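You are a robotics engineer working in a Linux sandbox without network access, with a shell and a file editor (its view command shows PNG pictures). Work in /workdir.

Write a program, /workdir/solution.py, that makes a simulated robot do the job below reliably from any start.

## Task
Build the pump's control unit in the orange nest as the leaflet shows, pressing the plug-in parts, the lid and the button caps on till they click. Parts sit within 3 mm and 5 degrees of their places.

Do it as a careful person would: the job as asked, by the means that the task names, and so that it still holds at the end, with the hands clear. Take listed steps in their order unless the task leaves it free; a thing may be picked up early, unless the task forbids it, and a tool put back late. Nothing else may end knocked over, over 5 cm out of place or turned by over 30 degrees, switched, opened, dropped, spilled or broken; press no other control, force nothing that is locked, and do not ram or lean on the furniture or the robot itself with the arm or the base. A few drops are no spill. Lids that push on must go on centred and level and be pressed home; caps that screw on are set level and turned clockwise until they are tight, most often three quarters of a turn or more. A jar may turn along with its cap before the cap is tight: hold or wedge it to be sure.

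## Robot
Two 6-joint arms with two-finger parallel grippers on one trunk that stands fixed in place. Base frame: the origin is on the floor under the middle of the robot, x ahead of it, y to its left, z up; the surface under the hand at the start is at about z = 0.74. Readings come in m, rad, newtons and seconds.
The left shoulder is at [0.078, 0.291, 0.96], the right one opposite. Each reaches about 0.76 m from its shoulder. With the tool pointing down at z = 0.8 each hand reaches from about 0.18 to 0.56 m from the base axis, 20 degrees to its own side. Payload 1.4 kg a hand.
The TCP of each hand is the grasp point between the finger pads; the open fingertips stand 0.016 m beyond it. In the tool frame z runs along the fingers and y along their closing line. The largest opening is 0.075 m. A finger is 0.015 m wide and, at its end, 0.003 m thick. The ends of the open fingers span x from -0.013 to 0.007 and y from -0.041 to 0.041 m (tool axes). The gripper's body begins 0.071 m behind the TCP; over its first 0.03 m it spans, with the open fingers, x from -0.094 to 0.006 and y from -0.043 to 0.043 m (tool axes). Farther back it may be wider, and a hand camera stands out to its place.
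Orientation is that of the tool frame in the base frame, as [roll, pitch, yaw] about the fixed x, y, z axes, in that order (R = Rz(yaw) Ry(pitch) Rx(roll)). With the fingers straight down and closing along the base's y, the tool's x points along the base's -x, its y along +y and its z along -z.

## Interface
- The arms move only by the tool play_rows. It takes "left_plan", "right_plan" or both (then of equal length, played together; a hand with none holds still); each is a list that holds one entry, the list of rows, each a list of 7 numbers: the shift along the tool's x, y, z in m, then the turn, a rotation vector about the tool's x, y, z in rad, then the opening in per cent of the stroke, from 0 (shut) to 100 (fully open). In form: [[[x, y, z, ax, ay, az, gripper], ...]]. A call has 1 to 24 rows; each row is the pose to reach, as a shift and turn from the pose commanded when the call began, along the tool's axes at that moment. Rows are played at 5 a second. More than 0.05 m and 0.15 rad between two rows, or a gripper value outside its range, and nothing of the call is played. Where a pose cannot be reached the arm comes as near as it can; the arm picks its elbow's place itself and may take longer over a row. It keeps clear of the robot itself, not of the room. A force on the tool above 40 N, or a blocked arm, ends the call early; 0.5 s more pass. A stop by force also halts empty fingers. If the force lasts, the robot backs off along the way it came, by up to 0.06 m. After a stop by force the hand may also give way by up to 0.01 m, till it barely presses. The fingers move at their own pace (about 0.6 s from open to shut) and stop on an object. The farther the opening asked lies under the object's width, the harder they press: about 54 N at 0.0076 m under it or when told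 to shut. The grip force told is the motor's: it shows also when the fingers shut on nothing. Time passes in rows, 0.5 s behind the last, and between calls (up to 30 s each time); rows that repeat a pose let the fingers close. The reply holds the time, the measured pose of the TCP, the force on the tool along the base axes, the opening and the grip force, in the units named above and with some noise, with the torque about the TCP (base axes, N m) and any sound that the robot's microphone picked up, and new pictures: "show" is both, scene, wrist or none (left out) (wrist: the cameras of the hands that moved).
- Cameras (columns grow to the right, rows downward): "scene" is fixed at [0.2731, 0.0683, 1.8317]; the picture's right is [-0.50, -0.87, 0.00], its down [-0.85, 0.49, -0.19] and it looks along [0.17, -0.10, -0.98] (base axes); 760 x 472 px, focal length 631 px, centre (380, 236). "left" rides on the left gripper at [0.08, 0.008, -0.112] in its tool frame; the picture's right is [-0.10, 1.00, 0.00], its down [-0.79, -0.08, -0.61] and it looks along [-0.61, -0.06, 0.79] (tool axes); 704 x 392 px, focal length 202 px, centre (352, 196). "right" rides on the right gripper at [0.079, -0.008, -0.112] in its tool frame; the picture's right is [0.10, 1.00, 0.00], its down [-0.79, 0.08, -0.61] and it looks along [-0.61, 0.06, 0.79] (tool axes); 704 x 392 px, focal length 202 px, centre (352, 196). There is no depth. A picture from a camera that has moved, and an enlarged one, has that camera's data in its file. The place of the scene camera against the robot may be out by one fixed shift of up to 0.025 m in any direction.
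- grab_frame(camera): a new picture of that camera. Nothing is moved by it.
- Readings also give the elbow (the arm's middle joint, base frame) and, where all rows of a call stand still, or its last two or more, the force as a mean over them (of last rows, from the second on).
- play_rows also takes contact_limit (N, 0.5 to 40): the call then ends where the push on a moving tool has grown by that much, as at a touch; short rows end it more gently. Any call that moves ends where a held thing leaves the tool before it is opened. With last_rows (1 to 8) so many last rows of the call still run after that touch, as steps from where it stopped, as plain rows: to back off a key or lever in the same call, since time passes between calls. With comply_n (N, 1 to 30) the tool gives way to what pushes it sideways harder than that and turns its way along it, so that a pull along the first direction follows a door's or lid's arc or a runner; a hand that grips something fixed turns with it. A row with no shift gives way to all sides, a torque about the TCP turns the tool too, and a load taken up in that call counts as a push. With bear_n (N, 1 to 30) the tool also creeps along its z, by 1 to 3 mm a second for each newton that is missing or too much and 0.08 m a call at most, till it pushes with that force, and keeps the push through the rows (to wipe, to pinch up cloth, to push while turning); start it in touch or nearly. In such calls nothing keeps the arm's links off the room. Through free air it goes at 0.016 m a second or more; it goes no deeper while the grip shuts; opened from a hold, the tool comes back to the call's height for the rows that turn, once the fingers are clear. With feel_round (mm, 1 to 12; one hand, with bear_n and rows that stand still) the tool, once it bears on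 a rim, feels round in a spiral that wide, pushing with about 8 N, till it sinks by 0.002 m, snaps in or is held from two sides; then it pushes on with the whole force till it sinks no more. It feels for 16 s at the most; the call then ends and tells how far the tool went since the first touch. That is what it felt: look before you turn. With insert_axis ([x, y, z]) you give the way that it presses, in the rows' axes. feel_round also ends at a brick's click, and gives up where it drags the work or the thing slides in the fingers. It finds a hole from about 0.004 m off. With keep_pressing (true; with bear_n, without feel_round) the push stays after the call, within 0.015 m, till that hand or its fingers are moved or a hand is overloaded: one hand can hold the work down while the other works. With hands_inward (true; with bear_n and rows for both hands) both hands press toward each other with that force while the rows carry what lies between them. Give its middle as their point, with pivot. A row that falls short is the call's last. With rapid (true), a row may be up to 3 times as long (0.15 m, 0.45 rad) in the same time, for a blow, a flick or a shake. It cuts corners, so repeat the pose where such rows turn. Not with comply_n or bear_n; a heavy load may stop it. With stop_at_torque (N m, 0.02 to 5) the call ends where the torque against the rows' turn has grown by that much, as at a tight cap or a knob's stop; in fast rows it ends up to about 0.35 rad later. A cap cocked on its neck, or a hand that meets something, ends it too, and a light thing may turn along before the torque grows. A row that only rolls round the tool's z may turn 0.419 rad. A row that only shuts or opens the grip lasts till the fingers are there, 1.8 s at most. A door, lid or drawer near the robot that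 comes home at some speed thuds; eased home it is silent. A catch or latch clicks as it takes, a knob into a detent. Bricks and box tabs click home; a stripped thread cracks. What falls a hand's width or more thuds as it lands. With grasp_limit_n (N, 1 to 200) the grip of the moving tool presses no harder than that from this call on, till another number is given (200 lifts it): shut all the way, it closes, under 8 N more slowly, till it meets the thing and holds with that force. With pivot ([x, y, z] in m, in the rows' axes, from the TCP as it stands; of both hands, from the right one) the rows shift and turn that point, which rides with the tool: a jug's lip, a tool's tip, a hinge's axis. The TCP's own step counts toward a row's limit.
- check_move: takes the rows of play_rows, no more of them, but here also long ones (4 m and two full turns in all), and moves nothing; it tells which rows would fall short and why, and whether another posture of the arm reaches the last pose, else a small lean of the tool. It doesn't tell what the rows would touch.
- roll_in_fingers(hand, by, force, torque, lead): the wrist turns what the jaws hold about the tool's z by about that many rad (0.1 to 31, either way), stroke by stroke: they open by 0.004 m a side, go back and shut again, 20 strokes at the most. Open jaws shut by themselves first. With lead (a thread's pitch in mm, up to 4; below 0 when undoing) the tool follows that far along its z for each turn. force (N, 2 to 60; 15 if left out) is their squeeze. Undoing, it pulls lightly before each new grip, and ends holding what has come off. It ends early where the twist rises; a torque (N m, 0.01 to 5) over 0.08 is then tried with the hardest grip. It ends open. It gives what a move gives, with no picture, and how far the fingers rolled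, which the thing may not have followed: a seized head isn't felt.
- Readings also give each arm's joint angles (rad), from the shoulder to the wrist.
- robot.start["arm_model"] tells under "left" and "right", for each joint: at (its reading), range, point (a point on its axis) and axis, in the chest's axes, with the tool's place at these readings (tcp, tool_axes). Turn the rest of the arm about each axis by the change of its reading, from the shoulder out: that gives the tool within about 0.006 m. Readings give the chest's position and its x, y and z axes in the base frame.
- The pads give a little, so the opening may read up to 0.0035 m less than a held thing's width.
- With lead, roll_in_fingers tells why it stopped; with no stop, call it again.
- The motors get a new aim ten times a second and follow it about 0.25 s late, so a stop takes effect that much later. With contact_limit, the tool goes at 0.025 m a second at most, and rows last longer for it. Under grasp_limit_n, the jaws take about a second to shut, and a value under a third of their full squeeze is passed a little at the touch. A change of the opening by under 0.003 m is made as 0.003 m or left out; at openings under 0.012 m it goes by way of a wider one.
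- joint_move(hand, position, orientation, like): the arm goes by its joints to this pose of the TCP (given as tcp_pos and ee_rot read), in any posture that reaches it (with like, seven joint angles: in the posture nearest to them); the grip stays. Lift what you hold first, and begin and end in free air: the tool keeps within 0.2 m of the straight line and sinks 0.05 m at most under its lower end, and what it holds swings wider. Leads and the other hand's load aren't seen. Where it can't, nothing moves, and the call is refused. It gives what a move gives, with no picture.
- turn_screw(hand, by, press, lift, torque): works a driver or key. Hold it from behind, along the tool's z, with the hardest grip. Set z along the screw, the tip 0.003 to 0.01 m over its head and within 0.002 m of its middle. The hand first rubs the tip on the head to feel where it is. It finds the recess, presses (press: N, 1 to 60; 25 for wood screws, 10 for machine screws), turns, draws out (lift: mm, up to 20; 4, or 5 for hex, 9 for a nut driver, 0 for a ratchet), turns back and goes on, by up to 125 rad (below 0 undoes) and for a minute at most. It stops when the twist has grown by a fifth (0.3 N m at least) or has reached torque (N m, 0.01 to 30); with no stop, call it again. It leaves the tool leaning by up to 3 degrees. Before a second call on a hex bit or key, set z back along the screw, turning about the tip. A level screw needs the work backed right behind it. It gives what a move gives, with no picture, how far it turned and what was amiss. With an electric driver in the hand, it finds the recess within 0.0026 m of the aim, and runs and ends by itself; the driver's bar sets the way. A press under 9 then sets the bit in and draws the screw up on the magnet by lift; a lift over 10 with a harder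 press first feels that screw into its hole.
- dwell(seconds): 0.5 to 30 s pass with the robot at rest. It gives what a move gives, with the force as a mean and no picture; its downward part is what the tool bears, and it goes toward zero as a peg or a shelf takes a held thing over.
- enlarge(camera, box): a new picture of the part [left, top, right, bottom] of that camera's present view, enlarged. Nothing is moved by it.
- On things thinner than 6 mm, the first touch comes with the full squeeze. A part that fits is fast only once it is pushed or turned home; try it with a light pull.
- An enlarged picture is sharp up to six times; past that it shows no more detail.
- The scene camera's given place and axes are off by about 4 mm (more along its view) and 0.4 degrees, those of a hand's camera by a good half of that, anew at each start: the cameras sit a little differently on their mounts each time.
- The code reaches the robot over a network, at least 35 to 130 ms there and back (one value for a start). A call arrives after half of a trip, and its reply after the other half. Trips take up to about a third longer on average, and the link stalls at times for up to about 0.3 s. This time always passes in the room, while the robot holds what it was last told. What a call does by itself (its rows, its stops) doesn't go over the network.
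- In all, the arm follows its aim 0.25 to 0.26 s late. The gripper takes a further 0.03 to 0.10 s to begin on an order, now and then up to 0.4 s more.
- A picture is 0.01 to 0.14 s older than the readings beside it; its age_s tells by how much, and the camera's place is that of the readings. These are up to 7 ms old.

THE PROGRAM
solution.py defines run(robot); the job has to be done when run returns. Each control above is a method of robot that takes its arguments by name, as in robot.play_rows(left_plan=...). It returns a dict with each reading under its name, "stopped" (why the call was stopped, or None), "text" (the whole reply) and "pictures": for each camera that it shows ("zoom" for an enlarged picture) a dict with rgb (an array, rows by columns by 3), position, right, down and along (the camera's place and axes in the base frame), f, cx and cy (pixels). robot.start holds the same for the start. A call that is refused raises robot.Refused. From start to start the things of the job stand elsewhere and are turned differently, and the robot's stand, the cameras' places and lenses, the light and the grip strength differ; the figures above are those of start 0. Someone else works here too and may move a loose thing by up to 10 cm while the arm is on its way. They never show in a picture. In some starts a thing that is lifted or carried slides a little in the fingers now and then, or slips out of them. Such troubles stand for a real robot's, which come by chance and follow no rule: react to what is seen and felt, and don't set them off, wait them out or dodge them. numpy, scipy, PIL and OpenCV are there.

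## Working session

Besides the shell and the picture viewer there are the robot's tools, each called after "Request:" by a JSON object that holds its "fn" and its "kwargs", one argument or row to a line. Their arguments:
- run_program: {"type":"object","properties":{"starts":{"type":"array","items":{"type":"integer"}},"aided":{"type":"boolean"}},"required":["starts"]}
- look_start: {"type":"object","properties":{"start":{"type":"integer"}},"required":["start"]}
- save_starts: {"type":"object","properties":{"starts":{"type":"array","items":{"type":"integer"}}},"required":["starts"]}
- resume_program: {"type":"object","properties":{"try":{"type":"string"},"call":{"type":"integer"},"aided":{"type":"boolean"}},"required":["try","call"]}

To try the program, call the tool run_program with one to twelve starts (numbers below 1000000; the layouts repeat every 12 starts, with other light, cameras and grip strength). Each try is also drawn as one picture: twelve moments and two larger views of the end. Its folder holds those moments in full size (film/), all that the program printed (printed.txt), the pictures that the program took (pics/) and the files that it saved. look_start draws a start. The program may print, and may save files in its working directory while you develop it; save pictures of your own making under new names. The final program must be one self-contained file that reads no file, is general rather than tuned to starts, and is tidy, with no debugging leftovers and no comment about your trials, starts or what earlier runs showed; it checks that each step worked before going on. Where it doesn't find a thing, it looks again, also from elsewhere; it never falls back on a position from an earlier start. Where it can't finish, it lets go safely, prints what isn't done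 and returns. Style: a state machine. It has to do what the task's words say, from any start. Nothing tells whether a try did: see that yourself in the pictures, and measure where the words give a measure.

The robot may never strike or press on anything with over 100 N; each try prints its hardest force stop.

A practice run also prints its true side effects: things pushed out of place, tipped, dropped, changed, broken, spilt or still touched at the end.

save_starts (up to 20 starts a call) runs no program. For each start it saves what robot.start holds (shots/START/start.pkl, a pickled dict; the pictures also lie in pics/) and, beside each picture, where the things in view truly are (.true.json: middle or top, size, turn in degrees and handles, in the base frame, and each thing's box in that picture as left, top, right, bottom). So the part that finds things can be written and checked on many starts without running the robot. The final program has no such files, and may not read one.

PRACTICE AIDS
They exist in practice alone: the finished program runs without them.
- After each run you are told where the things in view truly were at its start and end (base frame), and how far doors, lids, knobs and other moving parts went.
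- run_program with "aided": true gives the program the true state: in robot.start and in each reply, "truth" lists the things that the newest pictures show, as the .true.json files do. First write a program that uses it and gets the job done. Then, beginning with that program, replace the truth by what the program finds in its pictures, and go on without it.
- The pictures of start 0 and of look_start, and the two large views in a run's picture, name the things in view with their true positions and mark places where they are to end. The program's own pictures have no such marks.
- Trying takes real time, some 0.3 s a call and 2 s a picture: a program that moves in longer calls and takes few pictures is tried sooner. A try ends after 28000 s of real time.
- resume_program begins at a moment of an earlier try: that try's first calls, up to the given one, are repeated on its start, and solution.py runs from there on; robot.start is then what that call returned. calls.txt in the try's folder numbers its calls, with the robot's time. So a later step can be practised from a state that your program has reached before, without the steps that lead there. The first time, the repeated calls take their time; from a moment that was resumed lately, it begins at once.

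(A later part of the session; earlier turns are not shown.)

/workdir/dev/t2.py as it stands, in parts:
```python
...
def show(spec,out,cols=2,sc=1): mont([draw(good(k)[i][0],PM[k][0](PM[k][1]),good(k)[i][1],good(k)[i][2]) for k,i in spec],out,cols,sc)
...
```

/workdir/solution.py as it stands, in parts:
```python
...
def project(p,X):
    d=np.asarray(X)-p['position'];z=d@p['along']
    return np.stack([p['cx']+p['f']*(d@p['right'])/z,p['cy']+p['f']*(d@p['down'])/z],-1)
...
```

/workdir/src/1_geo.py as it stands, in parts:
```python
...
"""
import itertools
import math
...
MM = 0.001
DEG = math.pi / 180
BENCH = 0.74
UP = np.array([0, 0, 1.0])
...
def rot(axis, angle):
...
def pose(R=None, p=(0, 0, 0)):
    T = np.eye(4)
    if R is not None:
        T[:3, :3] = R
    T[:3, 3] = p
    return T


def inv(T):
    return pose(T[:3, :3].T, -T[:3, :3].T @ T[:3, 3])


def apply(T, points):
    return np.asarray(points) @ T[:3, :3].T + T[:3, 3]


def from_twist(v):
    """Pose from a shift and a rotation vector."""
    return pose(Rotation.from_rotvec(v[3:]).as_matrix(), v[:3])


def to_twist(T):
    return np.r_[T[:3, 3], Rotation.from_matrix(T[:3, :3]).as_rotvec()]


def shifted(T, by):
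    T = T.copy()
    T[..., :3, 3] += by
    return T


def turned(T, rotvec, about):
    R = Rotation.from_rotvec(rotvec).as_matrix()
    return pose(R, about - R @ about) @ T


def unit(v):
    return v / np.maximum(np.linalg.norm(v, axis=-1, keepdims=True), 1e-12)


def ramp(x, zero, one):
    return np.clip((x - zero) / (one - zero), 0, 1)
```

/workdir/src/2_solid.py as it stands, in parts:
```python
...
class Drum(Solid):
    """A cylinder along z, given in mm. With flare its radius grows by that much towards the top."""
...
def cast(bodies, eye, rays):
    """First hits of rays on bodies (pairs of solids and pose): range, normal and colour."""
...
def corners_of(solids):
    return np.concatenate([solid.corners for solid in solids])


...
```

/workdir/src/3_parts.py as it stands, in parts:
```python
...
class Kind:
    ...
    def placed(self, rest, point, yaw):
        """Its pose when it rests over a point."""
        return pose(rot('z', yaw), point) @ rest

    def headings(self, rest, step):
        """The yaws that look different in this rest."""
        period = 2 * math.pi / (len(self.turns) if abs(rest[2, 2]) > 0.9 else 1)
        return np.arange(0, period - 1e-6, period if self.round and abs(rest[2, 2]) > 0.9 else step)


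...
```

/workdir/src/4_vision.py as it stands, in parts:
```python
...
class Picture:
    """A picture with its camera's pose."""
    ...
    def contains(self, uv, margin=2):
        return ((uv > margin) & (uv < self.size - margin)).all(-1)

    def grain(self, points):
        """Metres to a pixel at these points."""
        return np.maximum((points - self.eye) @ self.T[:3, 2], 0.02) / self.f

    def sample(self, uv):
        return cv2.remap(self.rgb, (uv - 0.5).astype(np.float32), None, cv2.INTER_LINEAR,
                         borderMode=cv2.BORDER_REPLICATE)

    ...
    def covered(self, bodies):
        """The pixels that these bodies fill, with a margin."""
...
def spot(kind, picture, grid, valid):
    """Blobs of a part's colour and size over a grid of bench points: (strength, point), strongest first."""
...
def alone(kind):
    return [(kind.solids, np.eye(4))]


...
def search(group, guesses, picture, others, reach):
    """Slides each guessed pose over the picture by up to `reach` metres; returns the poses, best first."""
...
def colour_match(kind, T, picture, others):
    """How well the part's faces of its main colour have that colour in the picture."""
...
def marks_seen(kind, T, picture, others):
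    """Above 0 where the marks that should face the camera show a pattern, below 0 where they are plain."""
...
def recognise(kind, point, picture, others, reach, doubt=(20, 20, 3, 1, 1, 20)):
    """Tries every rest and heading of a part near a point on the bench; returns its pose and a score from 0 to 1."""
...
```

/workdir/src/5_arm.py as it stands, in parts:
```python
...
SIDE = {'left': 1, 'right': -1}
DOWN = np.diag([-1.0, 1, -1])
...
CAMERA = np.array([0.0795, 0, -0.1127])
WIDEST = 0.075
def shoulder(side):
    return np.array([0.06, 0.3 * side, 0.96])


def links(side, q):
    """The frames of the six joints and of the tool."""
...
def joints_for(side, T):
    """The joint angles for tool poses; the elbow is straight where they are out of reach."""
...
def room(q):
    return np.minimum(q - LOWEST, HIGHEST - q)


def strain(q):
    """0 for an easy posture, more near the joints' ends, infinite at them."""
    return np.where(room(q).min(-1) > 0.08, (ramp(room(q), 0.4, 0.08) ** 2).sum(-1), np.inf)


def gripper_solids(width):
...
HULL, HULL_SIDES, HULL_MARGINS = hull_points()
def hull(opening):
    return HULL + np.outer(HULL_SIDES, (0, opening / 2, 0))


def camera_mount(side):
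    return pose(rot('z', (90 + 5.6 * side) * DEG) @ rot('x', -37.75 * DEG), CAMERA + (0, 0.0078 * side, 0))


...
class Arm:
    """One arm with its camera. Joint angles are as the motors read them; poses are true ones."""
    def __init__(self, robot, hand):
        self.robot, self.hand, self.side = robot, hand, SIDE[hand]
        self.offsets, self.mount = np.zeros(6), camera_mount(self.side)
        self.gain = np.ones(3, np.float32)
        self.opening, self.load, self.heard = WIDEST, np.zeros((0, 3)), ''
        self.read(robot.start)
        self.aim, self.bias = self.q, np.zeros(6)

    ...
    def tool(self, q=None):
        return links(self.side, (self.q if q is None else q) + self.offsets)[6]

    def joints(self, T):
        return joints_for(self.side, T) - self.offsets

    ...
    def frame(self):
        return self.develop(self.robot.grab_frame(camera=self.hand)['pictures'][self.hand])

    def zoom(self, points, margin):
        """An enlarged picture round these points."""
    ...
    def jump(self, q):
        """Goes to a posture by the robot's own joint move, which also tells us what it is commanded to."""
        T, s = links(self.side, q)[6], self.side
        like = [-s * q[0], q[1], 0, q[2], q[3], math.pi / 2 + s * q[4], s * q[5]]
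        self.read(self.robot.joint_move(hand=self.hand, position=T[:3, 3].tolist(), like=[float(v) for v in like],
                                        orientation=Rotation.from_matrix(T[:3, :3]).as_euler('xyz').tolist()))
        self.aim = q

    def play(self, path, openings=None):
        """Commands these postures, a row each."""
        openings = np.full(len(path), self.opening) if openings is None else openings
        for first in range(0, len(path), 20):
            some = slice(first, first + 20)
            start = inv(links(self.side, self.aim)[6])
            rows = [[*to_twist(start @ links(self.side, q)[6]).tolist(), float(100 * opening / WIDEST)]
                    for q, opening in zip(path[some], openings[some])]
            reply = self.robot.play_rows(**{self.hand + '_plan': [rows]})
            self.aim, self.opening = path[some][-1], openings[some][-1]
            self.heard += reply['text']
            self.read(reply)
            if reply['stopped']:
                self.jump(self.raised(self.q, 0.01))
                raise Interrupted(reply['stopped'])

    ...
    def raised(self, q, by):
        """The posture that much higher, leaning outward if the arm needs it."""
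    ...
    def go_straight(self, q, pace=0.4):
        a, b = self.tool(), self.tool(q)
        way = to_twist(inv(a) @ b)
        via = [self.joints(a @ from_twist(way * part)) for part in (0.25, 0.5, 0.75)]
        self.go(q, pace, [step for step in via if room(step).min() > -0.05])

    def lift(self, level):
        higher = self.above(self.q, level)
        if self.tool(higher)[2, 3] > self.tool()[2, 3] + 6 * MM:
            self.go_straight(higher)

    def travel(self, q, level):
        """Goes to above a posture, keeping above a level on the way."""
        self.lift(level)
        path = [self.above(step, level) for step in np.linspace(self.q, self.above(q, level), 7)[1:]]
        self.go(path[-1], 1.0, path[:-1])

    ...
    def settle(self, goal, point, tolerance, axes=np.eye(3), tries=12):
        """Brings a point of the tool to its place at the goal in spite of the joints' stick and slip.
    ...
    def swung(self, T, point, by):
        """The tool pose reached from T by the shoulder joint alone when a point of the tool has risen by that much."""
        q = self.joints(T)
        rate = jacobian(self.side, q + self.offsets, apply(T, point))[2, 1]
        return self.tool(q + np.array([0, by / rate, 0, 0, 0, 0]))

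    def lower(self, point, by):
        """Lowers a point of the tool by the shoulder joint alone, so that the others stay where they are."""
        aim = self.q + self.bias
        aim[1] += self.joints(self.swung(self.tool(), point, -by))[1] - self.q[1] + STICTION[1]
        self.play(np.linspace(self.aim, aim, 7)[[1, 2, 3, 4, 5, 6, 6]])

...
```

```bash
cd /workdir/src; sed -i 's/range(0, len(path), 20)/range(0, len(path), 24)/; s/first + 20/first + 24/' 5_arm.py; sed -i 's/^import itertools/import functools\nimport itertools/' 1_geo.py
cat > 6_plan.py <<'E'


# ---------------------------------------------------------------- planning

PAD = np.array([-0.002, 0, 0.009])
WIDER_TO_PICK, WIDER_TO_RELEASE = 0.015, 0.009
REGRIP_COST = 2.5


def furniture(nest, points):
    """Heights over the bench to keep above: the leaflet and cartons behind the nest, and the robot's stand."""
    x, y, _ = np.moveaxis(apply(inv(nest), points), -1, 0)
    leaflet = np.clip(2.2 * (y - 0.185), 0, 0.3) * (np.abs(x) < 0.24)
    return np.maximum(leaflet, np.maximum(0.16 * (y > 0.26), 0.02 * (points[..., 0] < 0.19)))


def bench_grid(cell):
    x, y = np.meshgrid(np.arange(0.1, 0.9, cell), np.arange(-0.75, 0.75, cell), indexing='ij')
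    return np.stack([x, y, np.full(x.shape, BENCH)], -1)


class Relief:
    """The height of everything on the bench, in cells of a millimetre."""

    GRID = bench_grid(MM)

    def __init__(self, nest, bodies):
        self.exact = (BENCH + furniture(nest, self.GRID)).astype(np.float32)
        for solids, T in bodies:
            corners = apply(T, corners_of(solids))
            (i0, j0), (i1, j1) = self.cell(corners.min(0)), self.cell(corners.max(0))
            cells = self.GRID[i0:i1 + 1, j0:j1 + 1]
            eye = T[:3, 3] + 100 * UP
            rays = unit(cells.reshape(-1, 3) - eye)
            heights = (eye[2] + rays[:, 2] * cast([(solids, T)], eye, rays)[0]).reshape(cells.shape[:2])
            self.exact[i0:i1 + 1, j0:j1 + 1] = np.maximum(self.exact[i0:i1 + 1, j0:j1 + 1], heights)
        self.grown = np.array([cv2.dilate(self.exact, cv2.getStructuringElement(cv2.MORPH_ELLIPSE, (n, n)))
                               for n in (5, 15)])

    def cell(self, points):
        index = np.rint((points[..., :2] - self.GRID[0, 0, :2]) / MM).astype(int)
        return np.clip(index, 0, np.array(self.exact.shape) - 1)

    def clearance(self, tools, openings):
        """The least spare room under the fingertips, and under the rest of the gripper."""
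        far = HULL_MARGINS > 3.5 * MM
        tips, rest = np.empty((2, len(tools)))
        for first in range(0, len(tools), 2000):
            some = slice(first, first + 2000)
            T = tools[some]
            points = HULL @ T[:, :3, :3].transpose(0, 2, 1) + T[:, None, :3, 3]
            points += HULL_SIDES[:, None] * (T[:, :3, 1] * openings[some, None] / 2)[:, None]
            index = self.cell(points)
            gap = points[..., 2] - HULL_MARGINS - self.grown[far.astype(int), index[..., 0], index[..., 1]]
            tips[some], rest[some] = gap[:, ~far].min(1), gap[:, far].min(1)
        return tips, rest

    def free_spots(self, radius):
        """A clear spot on the bench for the left hand, one for both and one for the right."""
        free = cv2.distanceTransform((self.exact < BENCH + MM).astype(np.uint8), cv2.DIST_L2, 5)[::10, ::10] * MM
        cells, spots = self.GRID[::10, ::10], []
        for wish in ((0.37, 0.3, BENCH), (0.34, 0, BENCH), (0.37, -0.3, BENCH)):
            merit = np.minimum(free - radius, 0.09) - 0.3 * np.linalg.norm(cells - wish, axis=-1) - (free < radius + 0.015)
            spots.append(cells[np.unravel_index(merit.argmax(), merit.shape)])
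        return spots


@functools.cache
def grips_for(kind):
    """Ways to hold a part: tool poses in its frame, widths and costs.

    For each direction of the fingers it keeps the firmest pinches that stay clear of two
    floors at once, a floor being the bench in one of the part's rests or one of its levels."""
    pad = np.array([(x, 0, z) for z in np.arange(0, 15.7, 1.5) for x in np.arange(4.75, -7 - 0.85 * (15.7 - z), -1.5)]) * MM
    floors = [(rest @ pose(rot('z', half)))[2] for rest in kind.rests for half in (0, math.pi)]
    floors = np.array(floors + [(0, 0, 1, -level) for level in kind.levels])
    pairs = np.array(list(itertools.combinations_with_replacement(range(len(floors)), 2)))
    tools, widths, costs = [], [], []
    for axis, middle, size in kind.holds:
        middle, size = np.array(middle) * MM, np.array(size) * MM
        closing, a, b = np.roll(np.eye(3), -axis, axis=0)
        along_a, along_b = (np.linspace(-1, 1, 15) * (size @ e / 2 + 2 * MM) for e in (a, b))
        offsets = (along_a[:, None, None] * a + along_b[:, None] * b).reshape(-1, 3)
        for angle, flip in itertools.product(np.arange(0, 360, 5) * DEG, (1, -1)):
            z = math.cos(angle) * a + math.sin(angle) * b
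            R = np.c_[np.cross(flip * closing, z), flip * closing, z]
            touch = offsets[:, None] + (pad - PAD) @ R.T
            inside = (np.abs(touch) <= size / 2).all(2)
            count = np.maximum(inside.sum(1), 1)
            off_centre = np.linalg.norm((touch * inside[..., None]).sum(1), axis=1) / count
            cost = np.where(count >= (15 if kind.round else 22), 35 / count + off_centre / 0.015, np.inf)
            tcp = middle + offsets - R @ PAD
            lowest = (hull(size[axis] + WIDER_TO_PICK) @ R.T @ floors[:, :3].T - HULL_MARGINS[:, None]).min(0)
            clear = (tcp @ floors[:, :3].T + floors[:, 3] + lowest > 0.2 * MM).T
            table = np.where(clear[pairs[:, 0]] & clear[pairs[:, 1]], cost, np.inf)
            for k in set(table.argmin(1)[np.isfinite(table.min(1))]):
                tools.append(pose(R, tcp[k]))
                widths.append(size[axis])
                costs.append(cost[k])
    return np.array(tools), np.array(widths), np.array(costs)


def effort(arm, tools, openings, relief):
    """How awkward tool poses are for an arm: infinite where it can't reach them or would touch something."""
    cost = strain(arm.joints(tools))
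    some = np.flatnonzero(np.isfinite(cost))
    tips, rest = relief.clearance(tools[some], openings[some])
    cost[some] += np.where(np.minimum(tips, rest) >= 0, 1.5 * ramp(rest, 0.012, 0) ** 2, np.inf)
    cost[some] += 1.5 * (room(arm.joints(shifted(tools[some], 0.03 * UP))).min(1) < 0.04)
    return cost + 0.5 * (np.arccos(np.clip(-tools[:, 2, 2], -1, 1)) / (45 * DEG)) ** 2


class Step:
    """One carry: the arm and grip, the part's pose at each end, and whether it ends at the seat."""

    def __init__(self, arm, grip, width, source, target, final):
        self.arm, self.grip, self.width = arm, grip, width
        self.source, self.target, self.final = source, target, final


def plan_step(kind, source, seat, arms, relief, relief_with_part, holding=None):
    """The first carry of the cheapest series that brings a part to its seat, or None.

    holding is a Step whose grip is made already."""
    grips, widths, firmness = grips_for(kind)
    if holding:
        grips, widths, firmness = np.r_[grips, [holding.grip]], np.r_[widths, holding.width], np.r_[firmness, 0.5]

    def survey(poses, wider, relief, inserting=False):
        """For part poses that rest alike: the costs by pose, arm and grip, and which turn gives them."""
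        up = (poses[0] @ kind.turns[:, None] @ grips)[..., 2, :]
        low = up[..., 3] + (up[..., :3] @ HULL[::7].T).min(-1)
        turn, grip = np.nonzero((np.abs(up[..., 1]) < 0.2) & (up[..., 2] < -0.4) & (low > BENCH))
        tools = (poses[:, None] @ kind.turns[turn] @ grips[grip]).reshape(-1, 4, 4)
        openings = np.tile(np.minimum(widths[grip] + wider, WIDEST), len(poses))
        extra = 0.0
        if inserting:
            tilt, sight = np.arccos(np.clip(-tools[:, 2, :3] @ np.array([UP, unit(PAD - CAMERA)]).T, -1, 1)).T
            extra = 2 * (tilt / (45 * DEG)) ** 2 + 1.5 * (sight / (70 * DEG)) ** 2
        costs = np.full((len(poses), len(arms), len(kind.turns), len(grips)), np.inf, np.float32)
        for k, arm in enumerate(arms):
            costs[:, k, turn, grip] = (effort(arm, tools, openings, relief) + extra).reshape(len(poses), -1)
        return costs.min(2), costs.argmin(2)

    if holding:
        start, start_turn = np.full((1, len(arms), len(grips)), np.inf), np.zeros((1, len(arms), len(grips)), int)
        start[0, arms.index(holding.arm), -1] = 0
    else:
        start, start_turn = survey(source[None], WIDER_TO_PICK, relief_with_part)
    targets, (ends, turns) = seat[None], survey(seat[None], WIDER_TO_RELEASE, relief, True)
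    onward = np.zeros(1)
    if (start + ends + firmness).min() > (ends + firmness).min() + REGRIP_COST + 1 or np.isinf(start + ends).all():
        spots = relief.free_spots(kind.radius)
        for rest in kind.rests:
            poses = np.array([kind.placed(rest, spot, yaw) for spot in spots for yaw in kind.headings(rest, 20 * DEG)])
            costs, best = survey(poses, WIDER_TO_PICK, relief)
            targets, ends, turns = np.r_[targets, poses], np.r_[ends, costs], np.r_[turns, best]
        onward = np.r_[0, np.full(len(targets) - 1, np.inf)]
        for _ in range(4):
            carried = (ends + onward[:, None, None]).min(0) + firmness
            if holding:
                carried[:, -1] = np.inf
            onward[1:] = REGRIP_COST + (ends[1:] + carried).min((1, 2))
    total = start + firmness + ends + onward[:, None, None]
    target, arm, grip = np.unravel_index(total.argmin(), total.shape)
    if np.isinf(total[target, arm, grip]):
        return None
    return Step(arms[arm], grips[grip], widths[grip], source @ kind.turns[start_turn[0, arm, grip]],
                targets[target] @ kind.turns[turns[target, arm, grip]], target == 0)


def rested(kind, T):
    """The pose put exactly on the bench, if it is nearly so."""
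    ups = np.array([(rest @ turn)[2, :3] for rest in kind.rests for turn in kind.turns])
    up = T[:3, :3] @ ups[np.argmax(ups @ T[2, :3])]
    level = turned(T, np.cross(up, UP), apply(T, kind.middle))
    height = apply(level, kind.corners)[:, 2].min() - BENCH
    return shifted(level, -height * UP) if up[2] > math.cos(10 * DEG) and height < 6 * MM else T


def viewpoints(arm, point, distance, level, nest):
    """Postures from which the camera sees a point ahead of the fingers: joints, lines of sight and costs."""
    angles = np.array(list(itertools.product(range(-105, 106, 15), range(-40, 41, 10), range(-60, 21, 8))))
    toward = point - shoulder(arm.side)
    R = rot('z', math.atan2(toward[1], toward[0])) @ Rotation.from_euler('zxy', angles, degrees=True).as_matrix() @ DOWN
    sight = R @ rot('y', -15 * DEG)[:, 2]
    tools = np.tile(np.eye(4), (len(R), 1, 1))
    tools[:, :3, :3], tools[:, :3, 3] = R, point - distance * sight - R @ CAMERA
    q = arm.joints(tools)
    points = hull(WIDEST)[::5] @ R.transpose(0, 2, 1) + tools[:, None, :3, 3]
    floor = level if nest is None else np.maximum(level, BENCH + 0.04 + furniture(nest, points + (0.02, 0, 0)))
    good = np.isfinite(strain(q)) & (points[..., 2] > floor).all(1) & (points[..., 0] > 0.17).all(1) & (sight[:, 2] < -0.55)
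    return q[good], sight[good], strain(q[good])
E
cat > 7_job.py <<'E'


# ---------------------------------------------------------------- the job

PARKED = np.array([0.55, 0.0, 1.55, 1.35, 0, 0])
SURE = 0.45


class GiveUp(Exception):
    """The job can't be finished."""


class Part:
    def __init__(self, name, kind, base, seat):
        self.name, self.kind, self.base, self.seat = name, kind, base, pose(None, np.array(seat) * MM)
        self.pose = None      # where it lies, once recognised
        self.leads = []       # where it may lie, likeliest first
        self.refuted = []     # where it was looked for in vain
        self.place = None     # its pose in the nest's frame, once built in
        self.tries = {}

    def count(self, what, limit):
        self.tries[what] = self.tries.get(what, 0) + 1
        if self.tries[what] > limit:
            raise GiveUp(f'too many {what} for the {self.name}')
        return self.tries[what]


class Job:
    """The state machine: each state is a method that returns the next state."""

    def __init__(self, robot):
        self.robot = robot
        self.arms = [Arm(robot, hand) for hand in SIDE]
        self.parts = {step[0]: Part(*step) for step in LEAFLET}
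        self.nest, self.sightings = None, []
        self.arm = self.part = self.step = self.in_hand = self.station = None

    def run(self, state):
        while state:
            try:
                state = state()
            except Interrupted as reason:
                print('move interrupted:', reason)
                state = self.recover

    # -------- what is where

    def level(self):
        """The height above which the hands travel."""
        return BENCH + (0.088 if self.parts['lid'].place is not None else 0.068)

    def built(self, nest=None):
        nest = self.nest if nest is None else nest
        return [(NEST.solids, nest)] + [(part.kind.solids, nest @ part.place)
                                        for part in self.parts.values() if part.place is not None]

    def loose(self):
        """The other parts that have been recognised on the bench."""
        return [(part.kind.solids, part.pose) for part in self.parts.values()
                if part is not self.part and part.place is None and part.pose is not None]

    def relief(self, *more):
        guessed = [([Drum('hidden', (0, 0), part.kind.radius / MM + 3, (0, part.kind.hi[2] / MM))],
                    pose(None, part.leads[0])) for part in self.parts.values()
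                   if part is not self.part and part.place is None and part.pose is None and part.leads]
        return Relief(self.nest, self.built() + self.loose() + guessed + list(more))

    def seat(self, nest):
        base = self.parts.get(self.part.base)
        return nest @ (base.place if base else np.eye(4)) @ self.part.seat

    def around(self):
        return [self.arm.fingers()] + self.built() + self.loose()

    # -------- moving to look

    def park(self, arm):
        arm.travel(PARKED * (arm.side, 1, 1, 1, 1, 1), self.level() + 0.05)

    def use(self, arm):
        if self.arm not in (None, arm):
            self.park(self.arm)
        self.arm = arm

    def view(self, point, distance, sight=-UP, arms=None, liking=None):
        """Brings a hand's camera to look at a point, as nearly along a line of sight as it easily can."""
        options = []
        for arm, further in itertools.product(arms or self.arms, (0, 0.05, 0.12)):
            q, lines, cost = viewpoints(arm, point, distance + further, self.level(), self.nest)
            cost += 8 * (1 - lines @ sight) + 15 * further + 0.5 * (self.arm is not arm)
            cost += liking(q) if liking else 0.15 * np.abs(q - arm.q).sum(1)
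            if len(q):
                options.append((cost.min(), arm, q[cost.argmin()]))
        if not options:
            return False
        _, arm, q = min(options, key=lambda option: option[0])
        self.use(arm)
        arm.opening = WIDEST
        arm.travel(q, self.level())
        return True

    def valid(self, picture):
        """The pixels in which loose parts may show."""
        mask = 1 - picture.covered(self.around() if self.nest is not None else [self.arm.fingers()])
        mask[int(0.62 * len(mask)):] = 0
        return mask

    # -------- states: getting ready

    def prepare(self):
        for arm in self.arms:
            picture = arm.develop(self.robot.start['pictures'][arm.hand])
            uv = picture.project(bench_grid(0.01)[15:60, 25:125])
            seen = picture.contains(uv) & (uv[..., 1] < 0.43 * picture.size[1])
            arm.gain = (BENCH_COLOUR / np.median(picture.sample(uv)[seen], axis=0)).astype(np.float32)
        for arm in sorted(self.arms, key=lambda arm: -arm.side * arm.q[0]):
            arm.jump(PARKED * (arm.side, 1, 1, 1, 1, 1))
        return self.calibrate

    def calibrate(self):
        """Finds each arm's joint offsets and camera mount from several views of the nest."""
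        for arm in self.arms[::-1]:
            self.find_nest(arm)
            self.find_fingers(arm)
            self.adjust()
            used = [arm.q]
            while sum(sighting[0] is arm for sighting in self.sightings) < 7 and len(used) < 12:
                def novelty(q):
                    return -6 * np.linalg.norm((q[:, None] - used) * (1.5, 1.5, 1.5, 1, 1, 0.5), axis=2).min(1)

                self.view(self.nest[:3, 3], (0.25, 0.31)[len(used) % 2], arms=[arm], liking=novelty)
                used.append(arm.q)
                picture = arm.zoom(apply(self.nest, NEST.corners), 0.015)
                for T in search(alone(NEST), [self.nest], picture, [arm.fingers()], 0.04):
                    T, share = fit(alone(NEST), T, picture, [arm.fingers()], (15, 15, 15, 3, 3, 3), 8 * MM)
                    if share > SURE:
                        self.sightings.append((arm, arm.q, inv(picture.T) @ T))
                        self.adjust()
        return self.survey

    def find_nest(self, arm):
        aims = [(x, y, BENCH) for x in (0.5, 0.4, 0.6) for y in (0.05, -0.1, 0.2)]
        for aim in ([] if self.nest is None else [self.nest[:3, 3]]) + aims:
            if self.view(np.array(aim), 0.36, arms=[arm]):
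                picture = arm.frame()
                valid = 1 - picture.covered([arm.fingers()])
                for _, point in spot(NEST, picture, bench_grid(2 * MM), valid)[:2]:
                    T, score = recognise(NEST, np.r_[point[:2], BENCH], picture, [arm.fingers()], 0.05, (30, 30, 30, 5, 5, 20))
                    if score > SURE:
                        T = T @ NEST.turns[int(T[0, 1] < 0)]
                        self.sightings.append((arm, arm.q, inv(picture.T) @ T))
                        self.nest = T if self.nest is None else self.nest
                        return
        raise GiveUp('the nest was not found')

    def find_fingers(self, arm):
        fingers = [(gripper_solids(arm.width), np.eye(4))]
        picture = arm.zoom(apply(arm.tool(), [(0, y, z) for y in (-0.05, 0.05) for z in (0.016, -0.035)]), 0.005)
        T, share = fit(fingers, arm.tool(), picture, [], (3, 3, 3, 0.1, 0.1, 0.1), 8 * MM)
        if share > SURE:
            arm.mount = arm.seen_mount = inv(T) @ picture.T

    def adjust(self):
        """Joint offsets, camera mounts and the nest's pose that best explain all sightings of the nest."""
        spread = np.r_[np.full(6, 2.5 * DEG), np.full(3, 0.4 * MM), np.full(3, 0.2 * DEG)]
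        noise = np.repeat([0.7 * MM, 0.2 * DEG], 3)

        def take(x):
            for arm, values in zip(self.arms, x[3:].reshape(2, 12) * spread):
                arm.offsets, arm.mount = values[:6], from_twist(values[6:]) @ arm.seen_mount
            self.nest = NEST.placed(NEST.rests[0], (x[0], x[1], BENCH), x[2])

        def errors(x):
            take(x)
            misfit = np.array([to_twist(inv(self.nest) @ arm.tool(q) @ arm.mount @ seen)
                               for arm, q, seen in self.sightings]).ravel() / np.tile(noise, len(self.sightings))
            return np.r_[misfit / (1 + (misfit / 3) ** 2) ** 0.25, x[3:]]

        first = np.r_[self.nest[:2, 3], math.atan2(self.nest[1, 0], self.nest[0, 0]), np.zeros(24)]
        take(least_squares(errors, first, x_scale=np.r_[0.01, 0.01, 0.03, np.ones(24)], max_nfev=40).x)

    # -------- states: finding parts

    def survey(self):
        """Looks over the whole bench; each round does so from other places."""
        rounds = self.part.count('surveys', 4) if self.part else 0
        aside = (0, 0.12, -0.12)[rounds % 3]
        pictures = []
        aims = ((-0.29, 0.1), (-0.29, -0.17), (0, -0.2), (0.3, -0.17), (0.3, 0.1), (0, 0.12))
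        for x, y in aims:
            if self.view(apply(self.nest, (x + aside, y, -0.008)), 0.38 - 0.02 * rounds,
                         liking=lambda q: 2 * np.abs(q[:, 0] + q[:, 5])):
                pictures.append((self.arm.frame(), self.arm.fingers()))
        if self.part:
            self.part.refuted = []
        self.take_stock(pictures, [part for part in self.parts.values() if part.place is None])
        return self.look if self.part else self.next_part

    def take_stock(self, pictures, parts):
        """Updates these parts from wide pictures: the large ones are recognised, the small ones get leads."""
        grid = bench_grid(2 * MM)
        for part in parts:
            part.pose = None
        for part in sorted(parts, key=lambda part: -part.kind.radius):
            found = []
            known = self.built() + [(other.kind.solids, other.pose) for other in self.parts.values()
                                    if other.place is None and other.pose is not None]
            for picture, fingers in pictures:
                valid = 1 - picture.covered([fingers] + known)
                valid[int(0.62 * len(valid)):] = 0
                found += [(strength, np.r_[point[:2], BENCH], picture, fingers)
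                          for strength, point in spot(part.kind, picture, grid, valid)
                          if furniture(self.nest, point) == 0 and picture.grain(point) < 3 * MM]
            found.sort(key=lambda lead: -lead[0])
            part.leads = []
            for _, point, _, _ in found:
                if all(np.linalg.norm(point - other) > 0.02 for other in part.leads + part.refuted):
                    part.leads.append(point)
            del part.leads[4:]
            for _, point, picture, fingers in found[:3] if part.kind.large else []:
                T, score = recognise(part.kind, point, picture, [fingers] + known, 0.04)
                if score > SURE:
                    part.pose = rested(part.kind, T)
                    break
        first, second = (part for part in self.parts.values() if part.kind is WHITE_CAP)
        if first in parts and second in parts:
            second.leads = second.leads[1:] + second.leads[:1]

    def next_part(self):
        self.part = next((part for part in self.parts.values() if part.place is None), None)
        if self.part is None:
            return self.finish
        return self.look if self.part.pose is None else self.plan

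    def look(self):
        """Follows the part's best lead with a close look."""
        part, kind = self.part, self.part.kind
        if not part.leads:
            return self.survey
        part.count('looks', 30)
        point = part.leads.pop(0)
        if not self.view(point, 0.3 if kind.large else 0.23):
            return self.look
        picture = self.arm.zoom(point[None], kind.radius + 0.02)
        T, score = recognise(kind, point, picture, self.around(), 0.025)
        if score < SURE:
            part.refuted.append(point)
            elsewhere = part.leads
            self.take_stock([(self.arm.frame(), self.arm.fingers())], [part])
            part.leads = part.leads[:1] + elsewhere
            return self.look if part.pose is None else self.plan
        part.pose, part.refuted = rested(kind, T), []
        return self.plan if self.top_known(picture) else self.look_for_top

    def top_known(self, picture):
        """Turns the part's pose end for end if its marks say so; tells whether they say anything."""
        part, kind = self.part, self.part.kind
        if not len(kind.marks):
            return True
        other = part.pose @ turned(np.eye(4), (0, math.pi, 0), kind.middle)
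        evidence = marks_seen(kind, part.pose, picture, self.around()) - marks_seen(kind, other, picture, self.around())
        if evidence < 0:
            part.pose = other
        return abs(evidence) > 0.6

    def look_for_top(self):
        part, kind = self.part, self.part.kind
        middle = apply(part.pose, kind.middle)
        end = part.pose[:3, 2] * np.sign(part.pose[:3, 2] @ (middle - shoulder(self.arm.side)))
        for way in (1, -1):
            if self.view(middle, 0.21, unit(0.8 * way * end * (1, 1, 0) - UP)):
                picture = self.find_again()
                if picture is None:
                    return self.lost
                if self.top_known(picture):
                    break
        return self.plan

    def find_again(self):
        """Refines the pose of the part where it was last seen; returns the picture, or None if it isn't there."""
        part, kind = self.part, self.part.kind
        picture = self.arm.zoom(apply(part.pose, kind.corners), 0.012)
        guesses = [turned(part.pose, UP * angle * DEG, apply(part.pose, kind.middle)) for angle in (0, -6, 6, -14, 14)]
        best = (0, None)
        for T in [part.pose] + search(alone(kind), guesses, picture, self.around(), 0.012)[:2]:
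            T, share = fit(alone(kind), T, picture, self.around(), (6, 6, 2, 0.7, 0.7, 10), 3 * MM)
            score = share * ramp(colour_match(kind, T, picture, self.around()), 0.1, 0.4)
            best = max(best, (score, T), key=lambda found: found[0])
        if best[0] < SURE:
            return None
        part.pose = best[1]
        return picture

    def lost(self):
        """The part isn't where it should be: look for it round about."""
        part = self.part
        point = np.r_[apply(part.pose, part.kind.middle)[:2], BENCH]
        self.arm.load, self.in_hand, part.pose, part.refuted = np.zeros((0, 3)), None, None, []
        part.leads = [point]
        if self.view(point, 0.36):
            self.take_stock([(self.arm.frame(), self.arm.fingers())], [part])
            part.leads.sort(key=lambda lead: np.linalg.norm(lead - point) > 0.13)
        return self.look if part.pose is None else self.plan

    # -------- states: fetching

    def plan(self):
        part = self.part
        part.count('plans', 16)
        source = rested(part.kind, part.pose)
        self.step = plan_step(part.kind, source, self.seat(self.nest), self.arms, self.relief(),
                              self.relief((part.kind.solids, source)))
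        if self.step is None:
            raise GiveUp(f'no way to grip the {part.name}')
        part.pose = self.step.source
        return self.pick

    def pick(self):
        part, step, arm = self.part, self.step, self.step.arm
        self.use(arm)
        arm.opening = WIDEST
        arm.travel(arm.joints(step.source @ step.grip), self.level())
        if self.find_again() is None:
            return self.lost
        change = to_twist(inv(step.source) @ part.pose)
        if np.linalg.norm(change[:3]) > 6 * MM or np.linalg.norm(change[3:]) > 8 * DEG:
            return self.plan
        goal = part.pose @ step.grip
        arm.opening = min(step.width + WIDER_TO_PICK, WIDEST)
        arm.go_straight(arm.joints(shifted(goal, 0.02 * UP)), 0.6)
        arm.settle(shifted(goal, 0.02 * UP), PAD, (2, 2, 4, 1.5, 1.5, 1.5), tries=3)
        arm.go_straight(arm.joints(goal), 0.2)
        arm.settle(goal, PAD, (1.5, 1.5, 1.2, 1.5, 1.5, 2))
        before = arm.tool()
        arm.grip(0)
        if not -4.5 * MM < arm.width - step.width < 2 * MM:
            arm.grip(step.width + WIDER_TO_PICK)
            arm.lift(self.level())
            return self.lost
        off = to_twist(inv(before) @ part.pose @ step.grip)
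        self.in_hand = from_twist(off * (1, 0, 1, 0, 1, 0)) @ inv(step.grip)
        arm.load = apply(self.in_hand, part.kind.corners)
        arm.go_straight(arm.raised(arm.q, 0.02), 0.25)
        return self.carry

    def held(self):
        return self.arm.tool() @ self.in_hand

    def see_held(self, picture, others, doubt=(2.5, 0.7, 2.5, 1, 3, 1)):
        """Measures how the part sits in the fingers; False if it isn't there."""
        kind, arm = self.part.kind, self.arm
        others = [arm.fingers()] + others
        axes = arm.tool()[:3, :3]
        T, share = fit(alone(kind), self.held(), picture, others, doubt, 3 * MM, axes)
        if share < SURE + 0.15:
            guesses = [turned(self.held(), axes[:, 1] * angle * DEG, apply(arm.tool(), PAD)) for angle in range(-30, 31, 6)]
            for guess in search(alone(kind), guesses, picture, others, 0.012)[:3]:
                T, share = max((T, share), fit(alone(kind), guess, picture, others, (6, 2, 6, 3, 10, 3), 3 * MM, axes),
                               key=lambda found: found[1])
        if share < SURE - 0.1:
            return False
        self.in_hand = inv(arm.tool()) @ T
        arm.load = apply(self.in_hand, kind.corners)
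        return True

    def carry(self):
        step, arm = self.step, self.arm
        arm.travel(arm.joints(step.target @ inv(self.in_hand)), self.level())
        picture = arm.zoom(apply(self.held(), self.part.kind.corners), 0.008)
        if arm.width < step.width - 4.5 * MM or not self.see_held(picture, self.built() + self.loose()):
            return self.recover
        return self.align if step.final else self.set_down

    def set_down(self):
        part, step, arm = self.part, self.step, self.arm
        goal = step.target @ inv(self.in_hand)
        foot = apply(inv(goal), np.r_[apply(step.target, part.kind.middle)[:2], BENCH])
        hover = arm.swung(goal, foot, 5 * MM)
        arm.go_straight(arm.joints(hover), 0.4)
        arm.settle(hover, foot, (6, 6, 2.5, 0.9, 0.9, 3))
        arm.lower(foot, 10 * MM)
        self.let_go(foot, WIDER_TO_PICK + 4 * MM)
        part.pose = rested(part.kind, part.pose)
        return self.plan

    def let_go(self, foot, wider):
        arm = self.arm
        arm.press(foot, 0.5, 0.3)
        self.part.pose = self.held()
        arm.grip(self.step.width + wider)
        arm.load, self.in_hand = np.zeros((0, 3)), None
        arm.go_straight(arm.raised(arm.q, 0.025), 0.25)
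        arm.lift(self.level())

    def recover(self):
        """After a stop, or with nothing in the fingers: find out where the part is."""
        if self.part is None:
            raise GiveUp('a move was stopped')
        self.part.count('stops', 6)
        if self.in_hand is not None:
            self.part.pose = self.held()
        self.arm.grip(WIDEST)
        self.arm.load, self.in_hand = np.zeros((0, 3)), None
        self.arm.lift(self.level())
        return self.look if self.part.pose is None else self.lost

    # -------- states: building in

    def see_station(self, picture, held, doubt, reach):
        """Measures the nest with what is built into it, as it shows from the present posture."""
        base = self.parts.get(self.part.base)
        carriers = [part for part in (self.parts['case'], base) if part and part.place is not None]
        group = alone(NEST) + [(part.kind.solids, part.place) for part in dict.fromkeys(carriers)]
        others = [self.arm.fingers(), *held] + [(part.kind.solids, self.station @ part.place) for part in self.parts.values()
                                                if part.place is not None and part not in carriers]
        T, share = fit(group, self.station, picture, others, doubt, reach)
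        if share > SURE - 0.15:
            self.station = T
        return share > SURE - 0.15

    def measure_fit(self, first):
        """Measures the held part and its seat in one picture; returns the part's goal."""
        kind, arm = self.part.kind, self.arm
        points = np.r_[apply(self.held(), kind.corners), apply(self.seat(self.station), kind.corners)]
        picture = arm.zoom(points, 0.025)
        self.see_station(picture, [(kind.solids, self.held())], (3, 3, 2, 0.4, 0.4, 0.7), (5 if first else 2.5) * MM)
        if not first and not self.see_held(picture, self.built(self.station), (1, 0.5, 1, 0.5, 1.5, 0.5)):
            return None
        seat = self.seat(self.station)
        turn = inv(seat) @ self.held()
        if kind.round:
            return seat @ pose(rot('z', math.atan2(turn[1, 0], turn[0, 0])))
        return seat @ kind.turns[np.argmax(kind.turns[:, 0, 0] * turn[0, 0])]

    def align(self):
        """Brings the part just over its seat and lowers it; again if it comes down on the rim."""
        part, kind, arm = self.part, self.part.kind, self.arm
        self.station = self.nest
        target = self.measure_fit(True)
        lever = max(kind.radius / MM, 20) * DEG
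        for attempt in range(8):
            for shot in range(4):
                goal = shifted(target, (kind.entry - MM) * UP) @ inv(self.in_hand)
                foot = self.in_hand[:3, 3]
                hover = arm.swung(goal, foot, 5 * MM)
                path = unit(apply(hover, foot) - apply(goal, foot))
                across = unit(np.cross(path, (1, 0, 0)))
                axes = np.c_[across, np.cross(path, across), path]
                if shot == 0:
                    arm.go_straight(arm.joints(hover), 0.3)
                tolerance = (0.45, 0.45, 1.8, 1, 1, 10 if kind.round else 0.4 / lever)
                arm.settle(hover, foot, tolerance, axes, 16)
                target = self.measure_fit(False)
                if target is None:
                    return self.recover
                off = to_twist(inv(target) @ arm.swung(arm.tool(), self.in_hand[:3, 3], target[2, 3] + kind.entry - MM - self.held()[2, 3]) @ self.in_hand)
                print(f'   off {np.round(off[:3] / MM, 2)} {np.round(off[3:] / DEG, 2)} gap {(self.held()[2, 3] - target[2, 3] - kind.entry) / MM:.1f}')
                if np.hypot(*off[:2]) < 0.7 * MM and abs(off[5]) * kind.radius < 0.7 * MM:
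                    break
            arm.heard = ''
            foot = self.in_hand[:3, 3]
            arm.lower(foot, self.held()[2, 3] - target[2, 3] - kind.entry + 12 * MM)
            self.report('lowered', target)
            arm.press(foot, 6)
            self.report('6 N', target)
            if self.held()[2, 3] - target[2, 3] < kind.entry - 2 * MM:
                self.step.target = target
                return self.press
            arm.press(foot, 0.5)
        raise GiveUp(f'the {part.name} does not go in')

    def report(self, what, target):
        off = to_twist(inv(target) @ self.held())
        print('  ', what, np.round(off[:3] / MM, 2), np.round(off[3:] / DEG, 2), [line for line in self.arm.heard.split('\n') if 'sound' in line or 'click' in line])

    def press(self):
        arm, foot = self.arm, self.in_hand[:3, 3]
        for force in (12, 18, 25, 33) if self.part.kind.clicks else (10,):
            if 'click' in arm.heard:
                break
            arm.press(foot, force)
            self.report(f'{force} N', self.step.target)
        self.let_go(foot, WIDER_TO_RELEASE)
        return self.check

    def check(self):
        part, kind, arm = self.part, self.part.kind, self.arm
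        arm.grip(WIDEST)
        picture = arm.zoom(apply(part.pose, kind.corners), 0.03)
        self.see_station(picture, [(kind.solids, part.pose)], (3, 3, 2, 0.4, 0.4, 0.7), 3 * MM)
        seat = self.seat(self.station)
        T, share = fit(alone(kind), seat, picture, [arm.fingers()] + self.built(self.station), (2, 2, 3, 2, 2, 3), 3 * MM)
        off = to_twist(inv(seat) @ T)
        print(f'{part.name}: check', np.round(off[:3] / MM, 2), np.round(off[3:] / DEG, 2), round(share, 2))
        part.place = inv(self.station) @ seat
        if kind.large:
            part.place = part.place @ from_twist(off * (1, 1, 0, 0, 0, 1))
        return self.next_part

    def finish(self):
        self.park(self.arm)
        print('the control unit is built')


def run(robot):
    job = Job(robot)
    try:
        job.run(job.prepare)
    except GiveUp as reason:
        print('gave up:', reason)
E
sed -i 's/        self.offsets, self.mount = np.zeros(6), camera_mount(self.side)/        self.offsets = np.zeros(6)\n        self.mount = self.seen_mount = camera_mount(self.side)/' 5_arm.py
cat > ../dev/harness.py <<'E'


# ================= development harness (not part of the final program)
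import pickle, os, time, traceback, sys
np.set_printoptions(precision=2, suppress=True, linewidth=200)
DEV = dict(n=0, calls=0, state='', truth={}, t0=time.time(), clock=0, log=[])
class Spy:
    def __init__(self, robot):
        self._r = robot; self.start = robot.start; self.Refused = robot.Refused
    def __getattr__(self, name):
        f = getattr(self._r, name)
        def call(**kw):
            DEV['calls'] += 1
            r = f(**kw)
            DEV['clock'] = r.get('clock', DEV['clock'])
            for t in r.get('truth', []) or []:
                DEV['truth'].setdefault(t['name'], []).append((DEV['calls'], t))
            extra = [l for l in r['text'].split('\n') if not l.startswith(('left', 'right', 'chest', 'clock'))]
            if name in ('play_rows', 'joint_move') and extra: print('      >', DEV['calls'], ' | '.join(extra)[:300])
            DEV['log'].append((DEV['calls'], name, kw, {k: v for k, v in r.items() if k not in ('pictures', 'text')}))
            return r
        return call
_fit = fit
FITS = []
def fit(group, T, picture, others, doubt, reach, axes=np.eye(3)):
    out = _fit(group, T, picture, others, doubt, reach, axes)
    FITS.append((picture, group, T, others, doubt, reach, axes, out, sys._getframe(1).f_code.co_name))
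    return out
_develop = Arm.develop
def flush():
    if not FITS: return
    pics = {}
    for f in FITS: pics.setdefault(id(f[0]), []).append(f)
    for fs in pics.values():
        p = fs[0][0]; q = Picture(np.clip(p.rgb, 0, 255).astype('uint8'), p.T, p.f, *p.centre)
        pickle.dump((q, [f[1:] for f in fs]), open(f'fit_{getattr(p, "call", 0):04d}_{DEV["state"]}.pkl', 'wb'))
        best = {}
        for f in fs:
            key = (f[8], f[1][-1][0][0].colour)
            best[key] = max(best.get(key, 0), f[7][1])
        print('      fit', getattr(p, 'call', 0), ' '.join(f'{k[0]}/{k[1]}={v:.2f}' for k, v in best.items()))
    FITS.clear()
def develop(self, shot):
    flush()
    p = _develop(self, shot); p.call = DEV['calls']
    if shot['f'] < 210: pickle.dump((Picture(np.clip(p.rgb, 0, 255).astype('uint8'), p.T, p.f, *p.centre), self.fingers()), open(f'wide_{p.call:04d}.pkl', 'wb'))
    return p
Arm.develop = develop
def dump_state(job, state):
    r = job.robot; job.robot = None
    for a in job.arms: a.robot = None
    class P(pickle.Pickler):
        def persistent_id(self, o):
            if isinstance(o, Kind): return next(k for k, v in globals().items() if v is o and k.isupper())
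    P(open(f'state_{DEV["calls"]:04d}.pkl', 'wb')).dump((job, state.__name__, DEV['calls'], {h: {**r.start['pictures'][h]} for h in SIDE}))
    job.robot = r
    for a in job.arms: a.robot = r
def load_state(path):
    class U(pickle.Unpickler):
        def persistent_load(self, k): return globals()[k]
        def find_class(self, m, n): return globals()[n] if n in globals() and isinstance(globals()[n], type) else super().find_class(m, n)
    return U(open(path, 'rb')).load()
def traced(f):
    @functools.wraps(f)
    def g(job):
        flush(); DEV['state'] = f.__name__
        dump_state(job, f)
        print(f'[{DEV["calls"]} {DEV["clock"]:.0f}s {time.time() - DEV["t0"]:.0f}r] {f.__name__} {job.part.name if job.part else ""}', flush=True)
        if STOP and job.part and job.part.name == STOP: raise GiveUp('dev stop')
        out = f(job)
        if f.__name__ == 'plan' and job.step:
            s = job.step; a = s.arm
            def d(T): return f'{(T[:3,3]*1000).round().astype(int)} tilt {math.degrees(math.acos(min(1,-T[2,2])))*np.sign(-T[2,0]):.0f} q {np.degrees(a.joints(T)).round().astype(int)}'
            print(f'      {a.hand} w={s.width*1000:.0f} {d(s.source@s.grip)} -> {"SEAT" if s.final else "bench up=%.1f" % s.target[2,2]} {d(s.target@s.grip)}')
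        if f.__name__ == 'calibrate':
            for a in job.arms: print('      ', a.hand, np.degrees(a.offsets), to_twist(a.mount @ inv(camera_mount(a.side))) * 1000)
            e = np.array([to_twist(inv(job.nest) @ a.tool(q) @ a.mount @ s) for a, q, s in job.sightings])
            print('       nest', job.nest[:3, 3] * 1000, round(math.degrees(math.atan2(job.nest[1, 0], job.nest[0, 0])), 1), len(e), 'rms', e[:, :3].std(0) * 1000, np.degrees(e[:, 3:].std(0)))
        return out
    return g
for _n in STATES:
    if hasattr(Job, _n): setattr(Job, _n, traced(getattr(Job, _n)))
_run = run
def run(robot):
    import types
    m = sys.modules.setdefault(Job.__module__, types.ModuleType(Job.__module__)); m.__dict__.update({k: v for k, v in globals().items() if isinstance(v, type)})
    spy = Spy(robot)
    try:
        if RESUME:
            job, name, DEV['calls'], pics = load_state(RESUME)
            spy.start = {**robot.start, 'pictures': pics}; job.robot = spy
            for a in job.arms: a.robot = spy
            try: job.run(getattr(job, name))
            except GiveUp as e: print('gave up:', e)
        else: _run(spy)
    except Exception:
        print(traceback.format_exc()[-1500:])
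    flush()
    pickle.dump((DEV['log'], DEV['truth']), open('log.pkl', 'wb'))
    sys.stdout.flush()
E
cat > ../build.sh <<'E'
#!/bin/bash
# build.sh [final | STOP_PART [RESUME_STATE]]
cd /workdir
cat src/[1-9]_*.py > core.py
if [ "$1" = final ]; then cp core.py solution.py; else
{ cat core.py; echo; echo "STOP='$1'; RESUME='$2'; STATES='prepare calibrate survey next_part look look_for_top lost plan pick carry replan set_down recover align lower feel press check push_home finish'.split()"; cat dev/harness.py; } > solution.py; fi
python3 -m py_compile solution.py
E
chmod +x ../build.sh; cd ..; ./build.sh
cat > dev/t7.py <<'E'
import sys,time,json,pickle;sys.path.insert(0,'/workdir')
from core import *
np.set_printoptions(precision=2,suppress=True,linewidth=200)
class R: start=pickle.load(open('/workdir/shots/0/start.pkl','rb'))
job=Job(R)
q=np.array([.3,.5,1.2,1,.4,-1]);print(joints_for(1,links(1,q)[6])-q,job.arms[0].q,len(HULL))
for n,k,_,_ in LEAFLET[:9]:
    t=time.time();print(n,len(grips_for(k)[0]),round(time.time()-t,1),round(k.radius*1000),end='; ')
print()
NAMES={'case':'black case','heat sink':'heat sink','board':'circuit board','capacitor':'capacitor','relay':'relay','fuse carrier':'fuse carrier','display':'number display','lid':'blue lid','red cap':'red button cap','yellow cap':'yellow button cap','first white cap':'white button cap','second white cap':'white button cap'}
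def setup(s,nest):
    th={}
    for c in ('scene','left','right'):
        for k in (s,s+12):
            for t in json.load(open(f'/workdir/shots/{k}/pics/000_{c}.true.json'))['things']: th.setdefault(t['name'],{})[tuple(t['centre'])]=t
    job=Job(R);job.nest=NEST.placed(NEST.rests[0],(*nest,BENCH),-np.pi/2)
    for n,p in job.parts.items():
        ts=list(th.get(NAMES[n],{}).values())
        if not ts: continue
        t=ts[-1 if 'second' in n else 0]
        rest=p.kind.rests[1 if t['tilt']>45 else 0]
        p.pose=p.kind.placed(rest,(*t['centre'][:2],BENCH),t['yaw']*DEG+(np.pi if n in('relay','fuse carrier') else 0))
    return job
if __name__=='__main__':
  job=setup(0,(0.51,0.09))
  for p in job.parts.values():
    job.part=p
    for k in range(5):
        t=time.time();job.plan();s=job.step;a=s.arm
        def d(T): return f'{(T[:3,3]*1000).round().astype(int)} tilt {math.degrees(math.acos(min(1,-T[2,2])))*np.sign(-T[2,0]):.0f} q {np.degrees(a.joints(T)).round().astype(int)}'
        print(f'{p.name[:8]} {time.time()-t:.1f}s {a.hand} w={s.width*1000:.0f} {d(s.source@s.grip)} -> {"SEAT" if s.final else "bench up=%.1f" % s.target[2,2]} {d(s.target@s.grip)}')
        p.pose=s.target
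        if s.final: p.place=inv(job.nest)@job.seat(job.nest);break
E
python3 dev/t7.py
```

```text
[ 0.  0.  0. -0. -0.  0.] [-0.46  0.14  1.49  1.51 -0.01  0.45] 204
case 200 1.8 86; heat sink 296 0.9 35; board 238 0.9 70; capacitor 310 0.6 18; relay 652 0.9 18; fuse carrier 600 0.9 16; display 464 0.6 28; lid 140 0.6 88; red cap 250 0.6 10; 
case 0.5s left w=3 [396 324 769] tilt 0 q [  -3   30  120   31    0 -100] -> SEAT [460  84 777] tilt 0 q [-33  57  68  56   0 -57]
heat sin 0.5s left w=14 [628 462 778] tilt 30 q [16 67 50 34 -3 -6] -> SEAT [504 142 790] tilt 30 q [-22  39  99  13  11  19]
board 0.5s left w=20 [621 283 771] tilt 25 q [  0  68  46  46 -16 -37] -> SEAT [502  86 788] tilt 25 q [-23  53  72  45 -23 -65]
capacito 1.6s left w=20 [368   7 757] tilt 45 q [-55  44 102  24  44  76] -> SEAT [478  41 795] tilt -45 q [-49  66  65  54  45 -84]
relay 1.4s right w=22 [472 -40 758] tilt 0 q [ 28  67  52  61   0 -62] -> bench up=0.0 [287 -77 758] tilt 0 q [ 37  30 123  27   0 -87]
relay 1.4s right w=22 [299 -91 761] tilt -40 q [ 17  49 109  41  36 -61] -> bench up=1.0 [361 289 766] tilt 50 q [ 65  72  51   8 -12 -10]
relay 0.5s left w=13 [368 301 769] tilt -10 q [ -7  39 106  44   5 -33] -> SEAT [476 102 788] tilt -10 q [-17  46  87  44 -10 107]Traceback (most recent call last):
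  File "/workdir/dev/t7.py", line 29, in <module>
    t=time.time();job.plan();s=job.step;a=s.arm
                  ~~~~~~~~^^
  File "/workdir/core.py", line 1442, in plan
    raise GiveUp(f'no way to grip the {part.name}')
core.GiveUp: no way to grip the fuse carrier
```

```bash
cd /workdir; wc -l core.py
./build.sh capacitor
```

```text
1638 core.py
```

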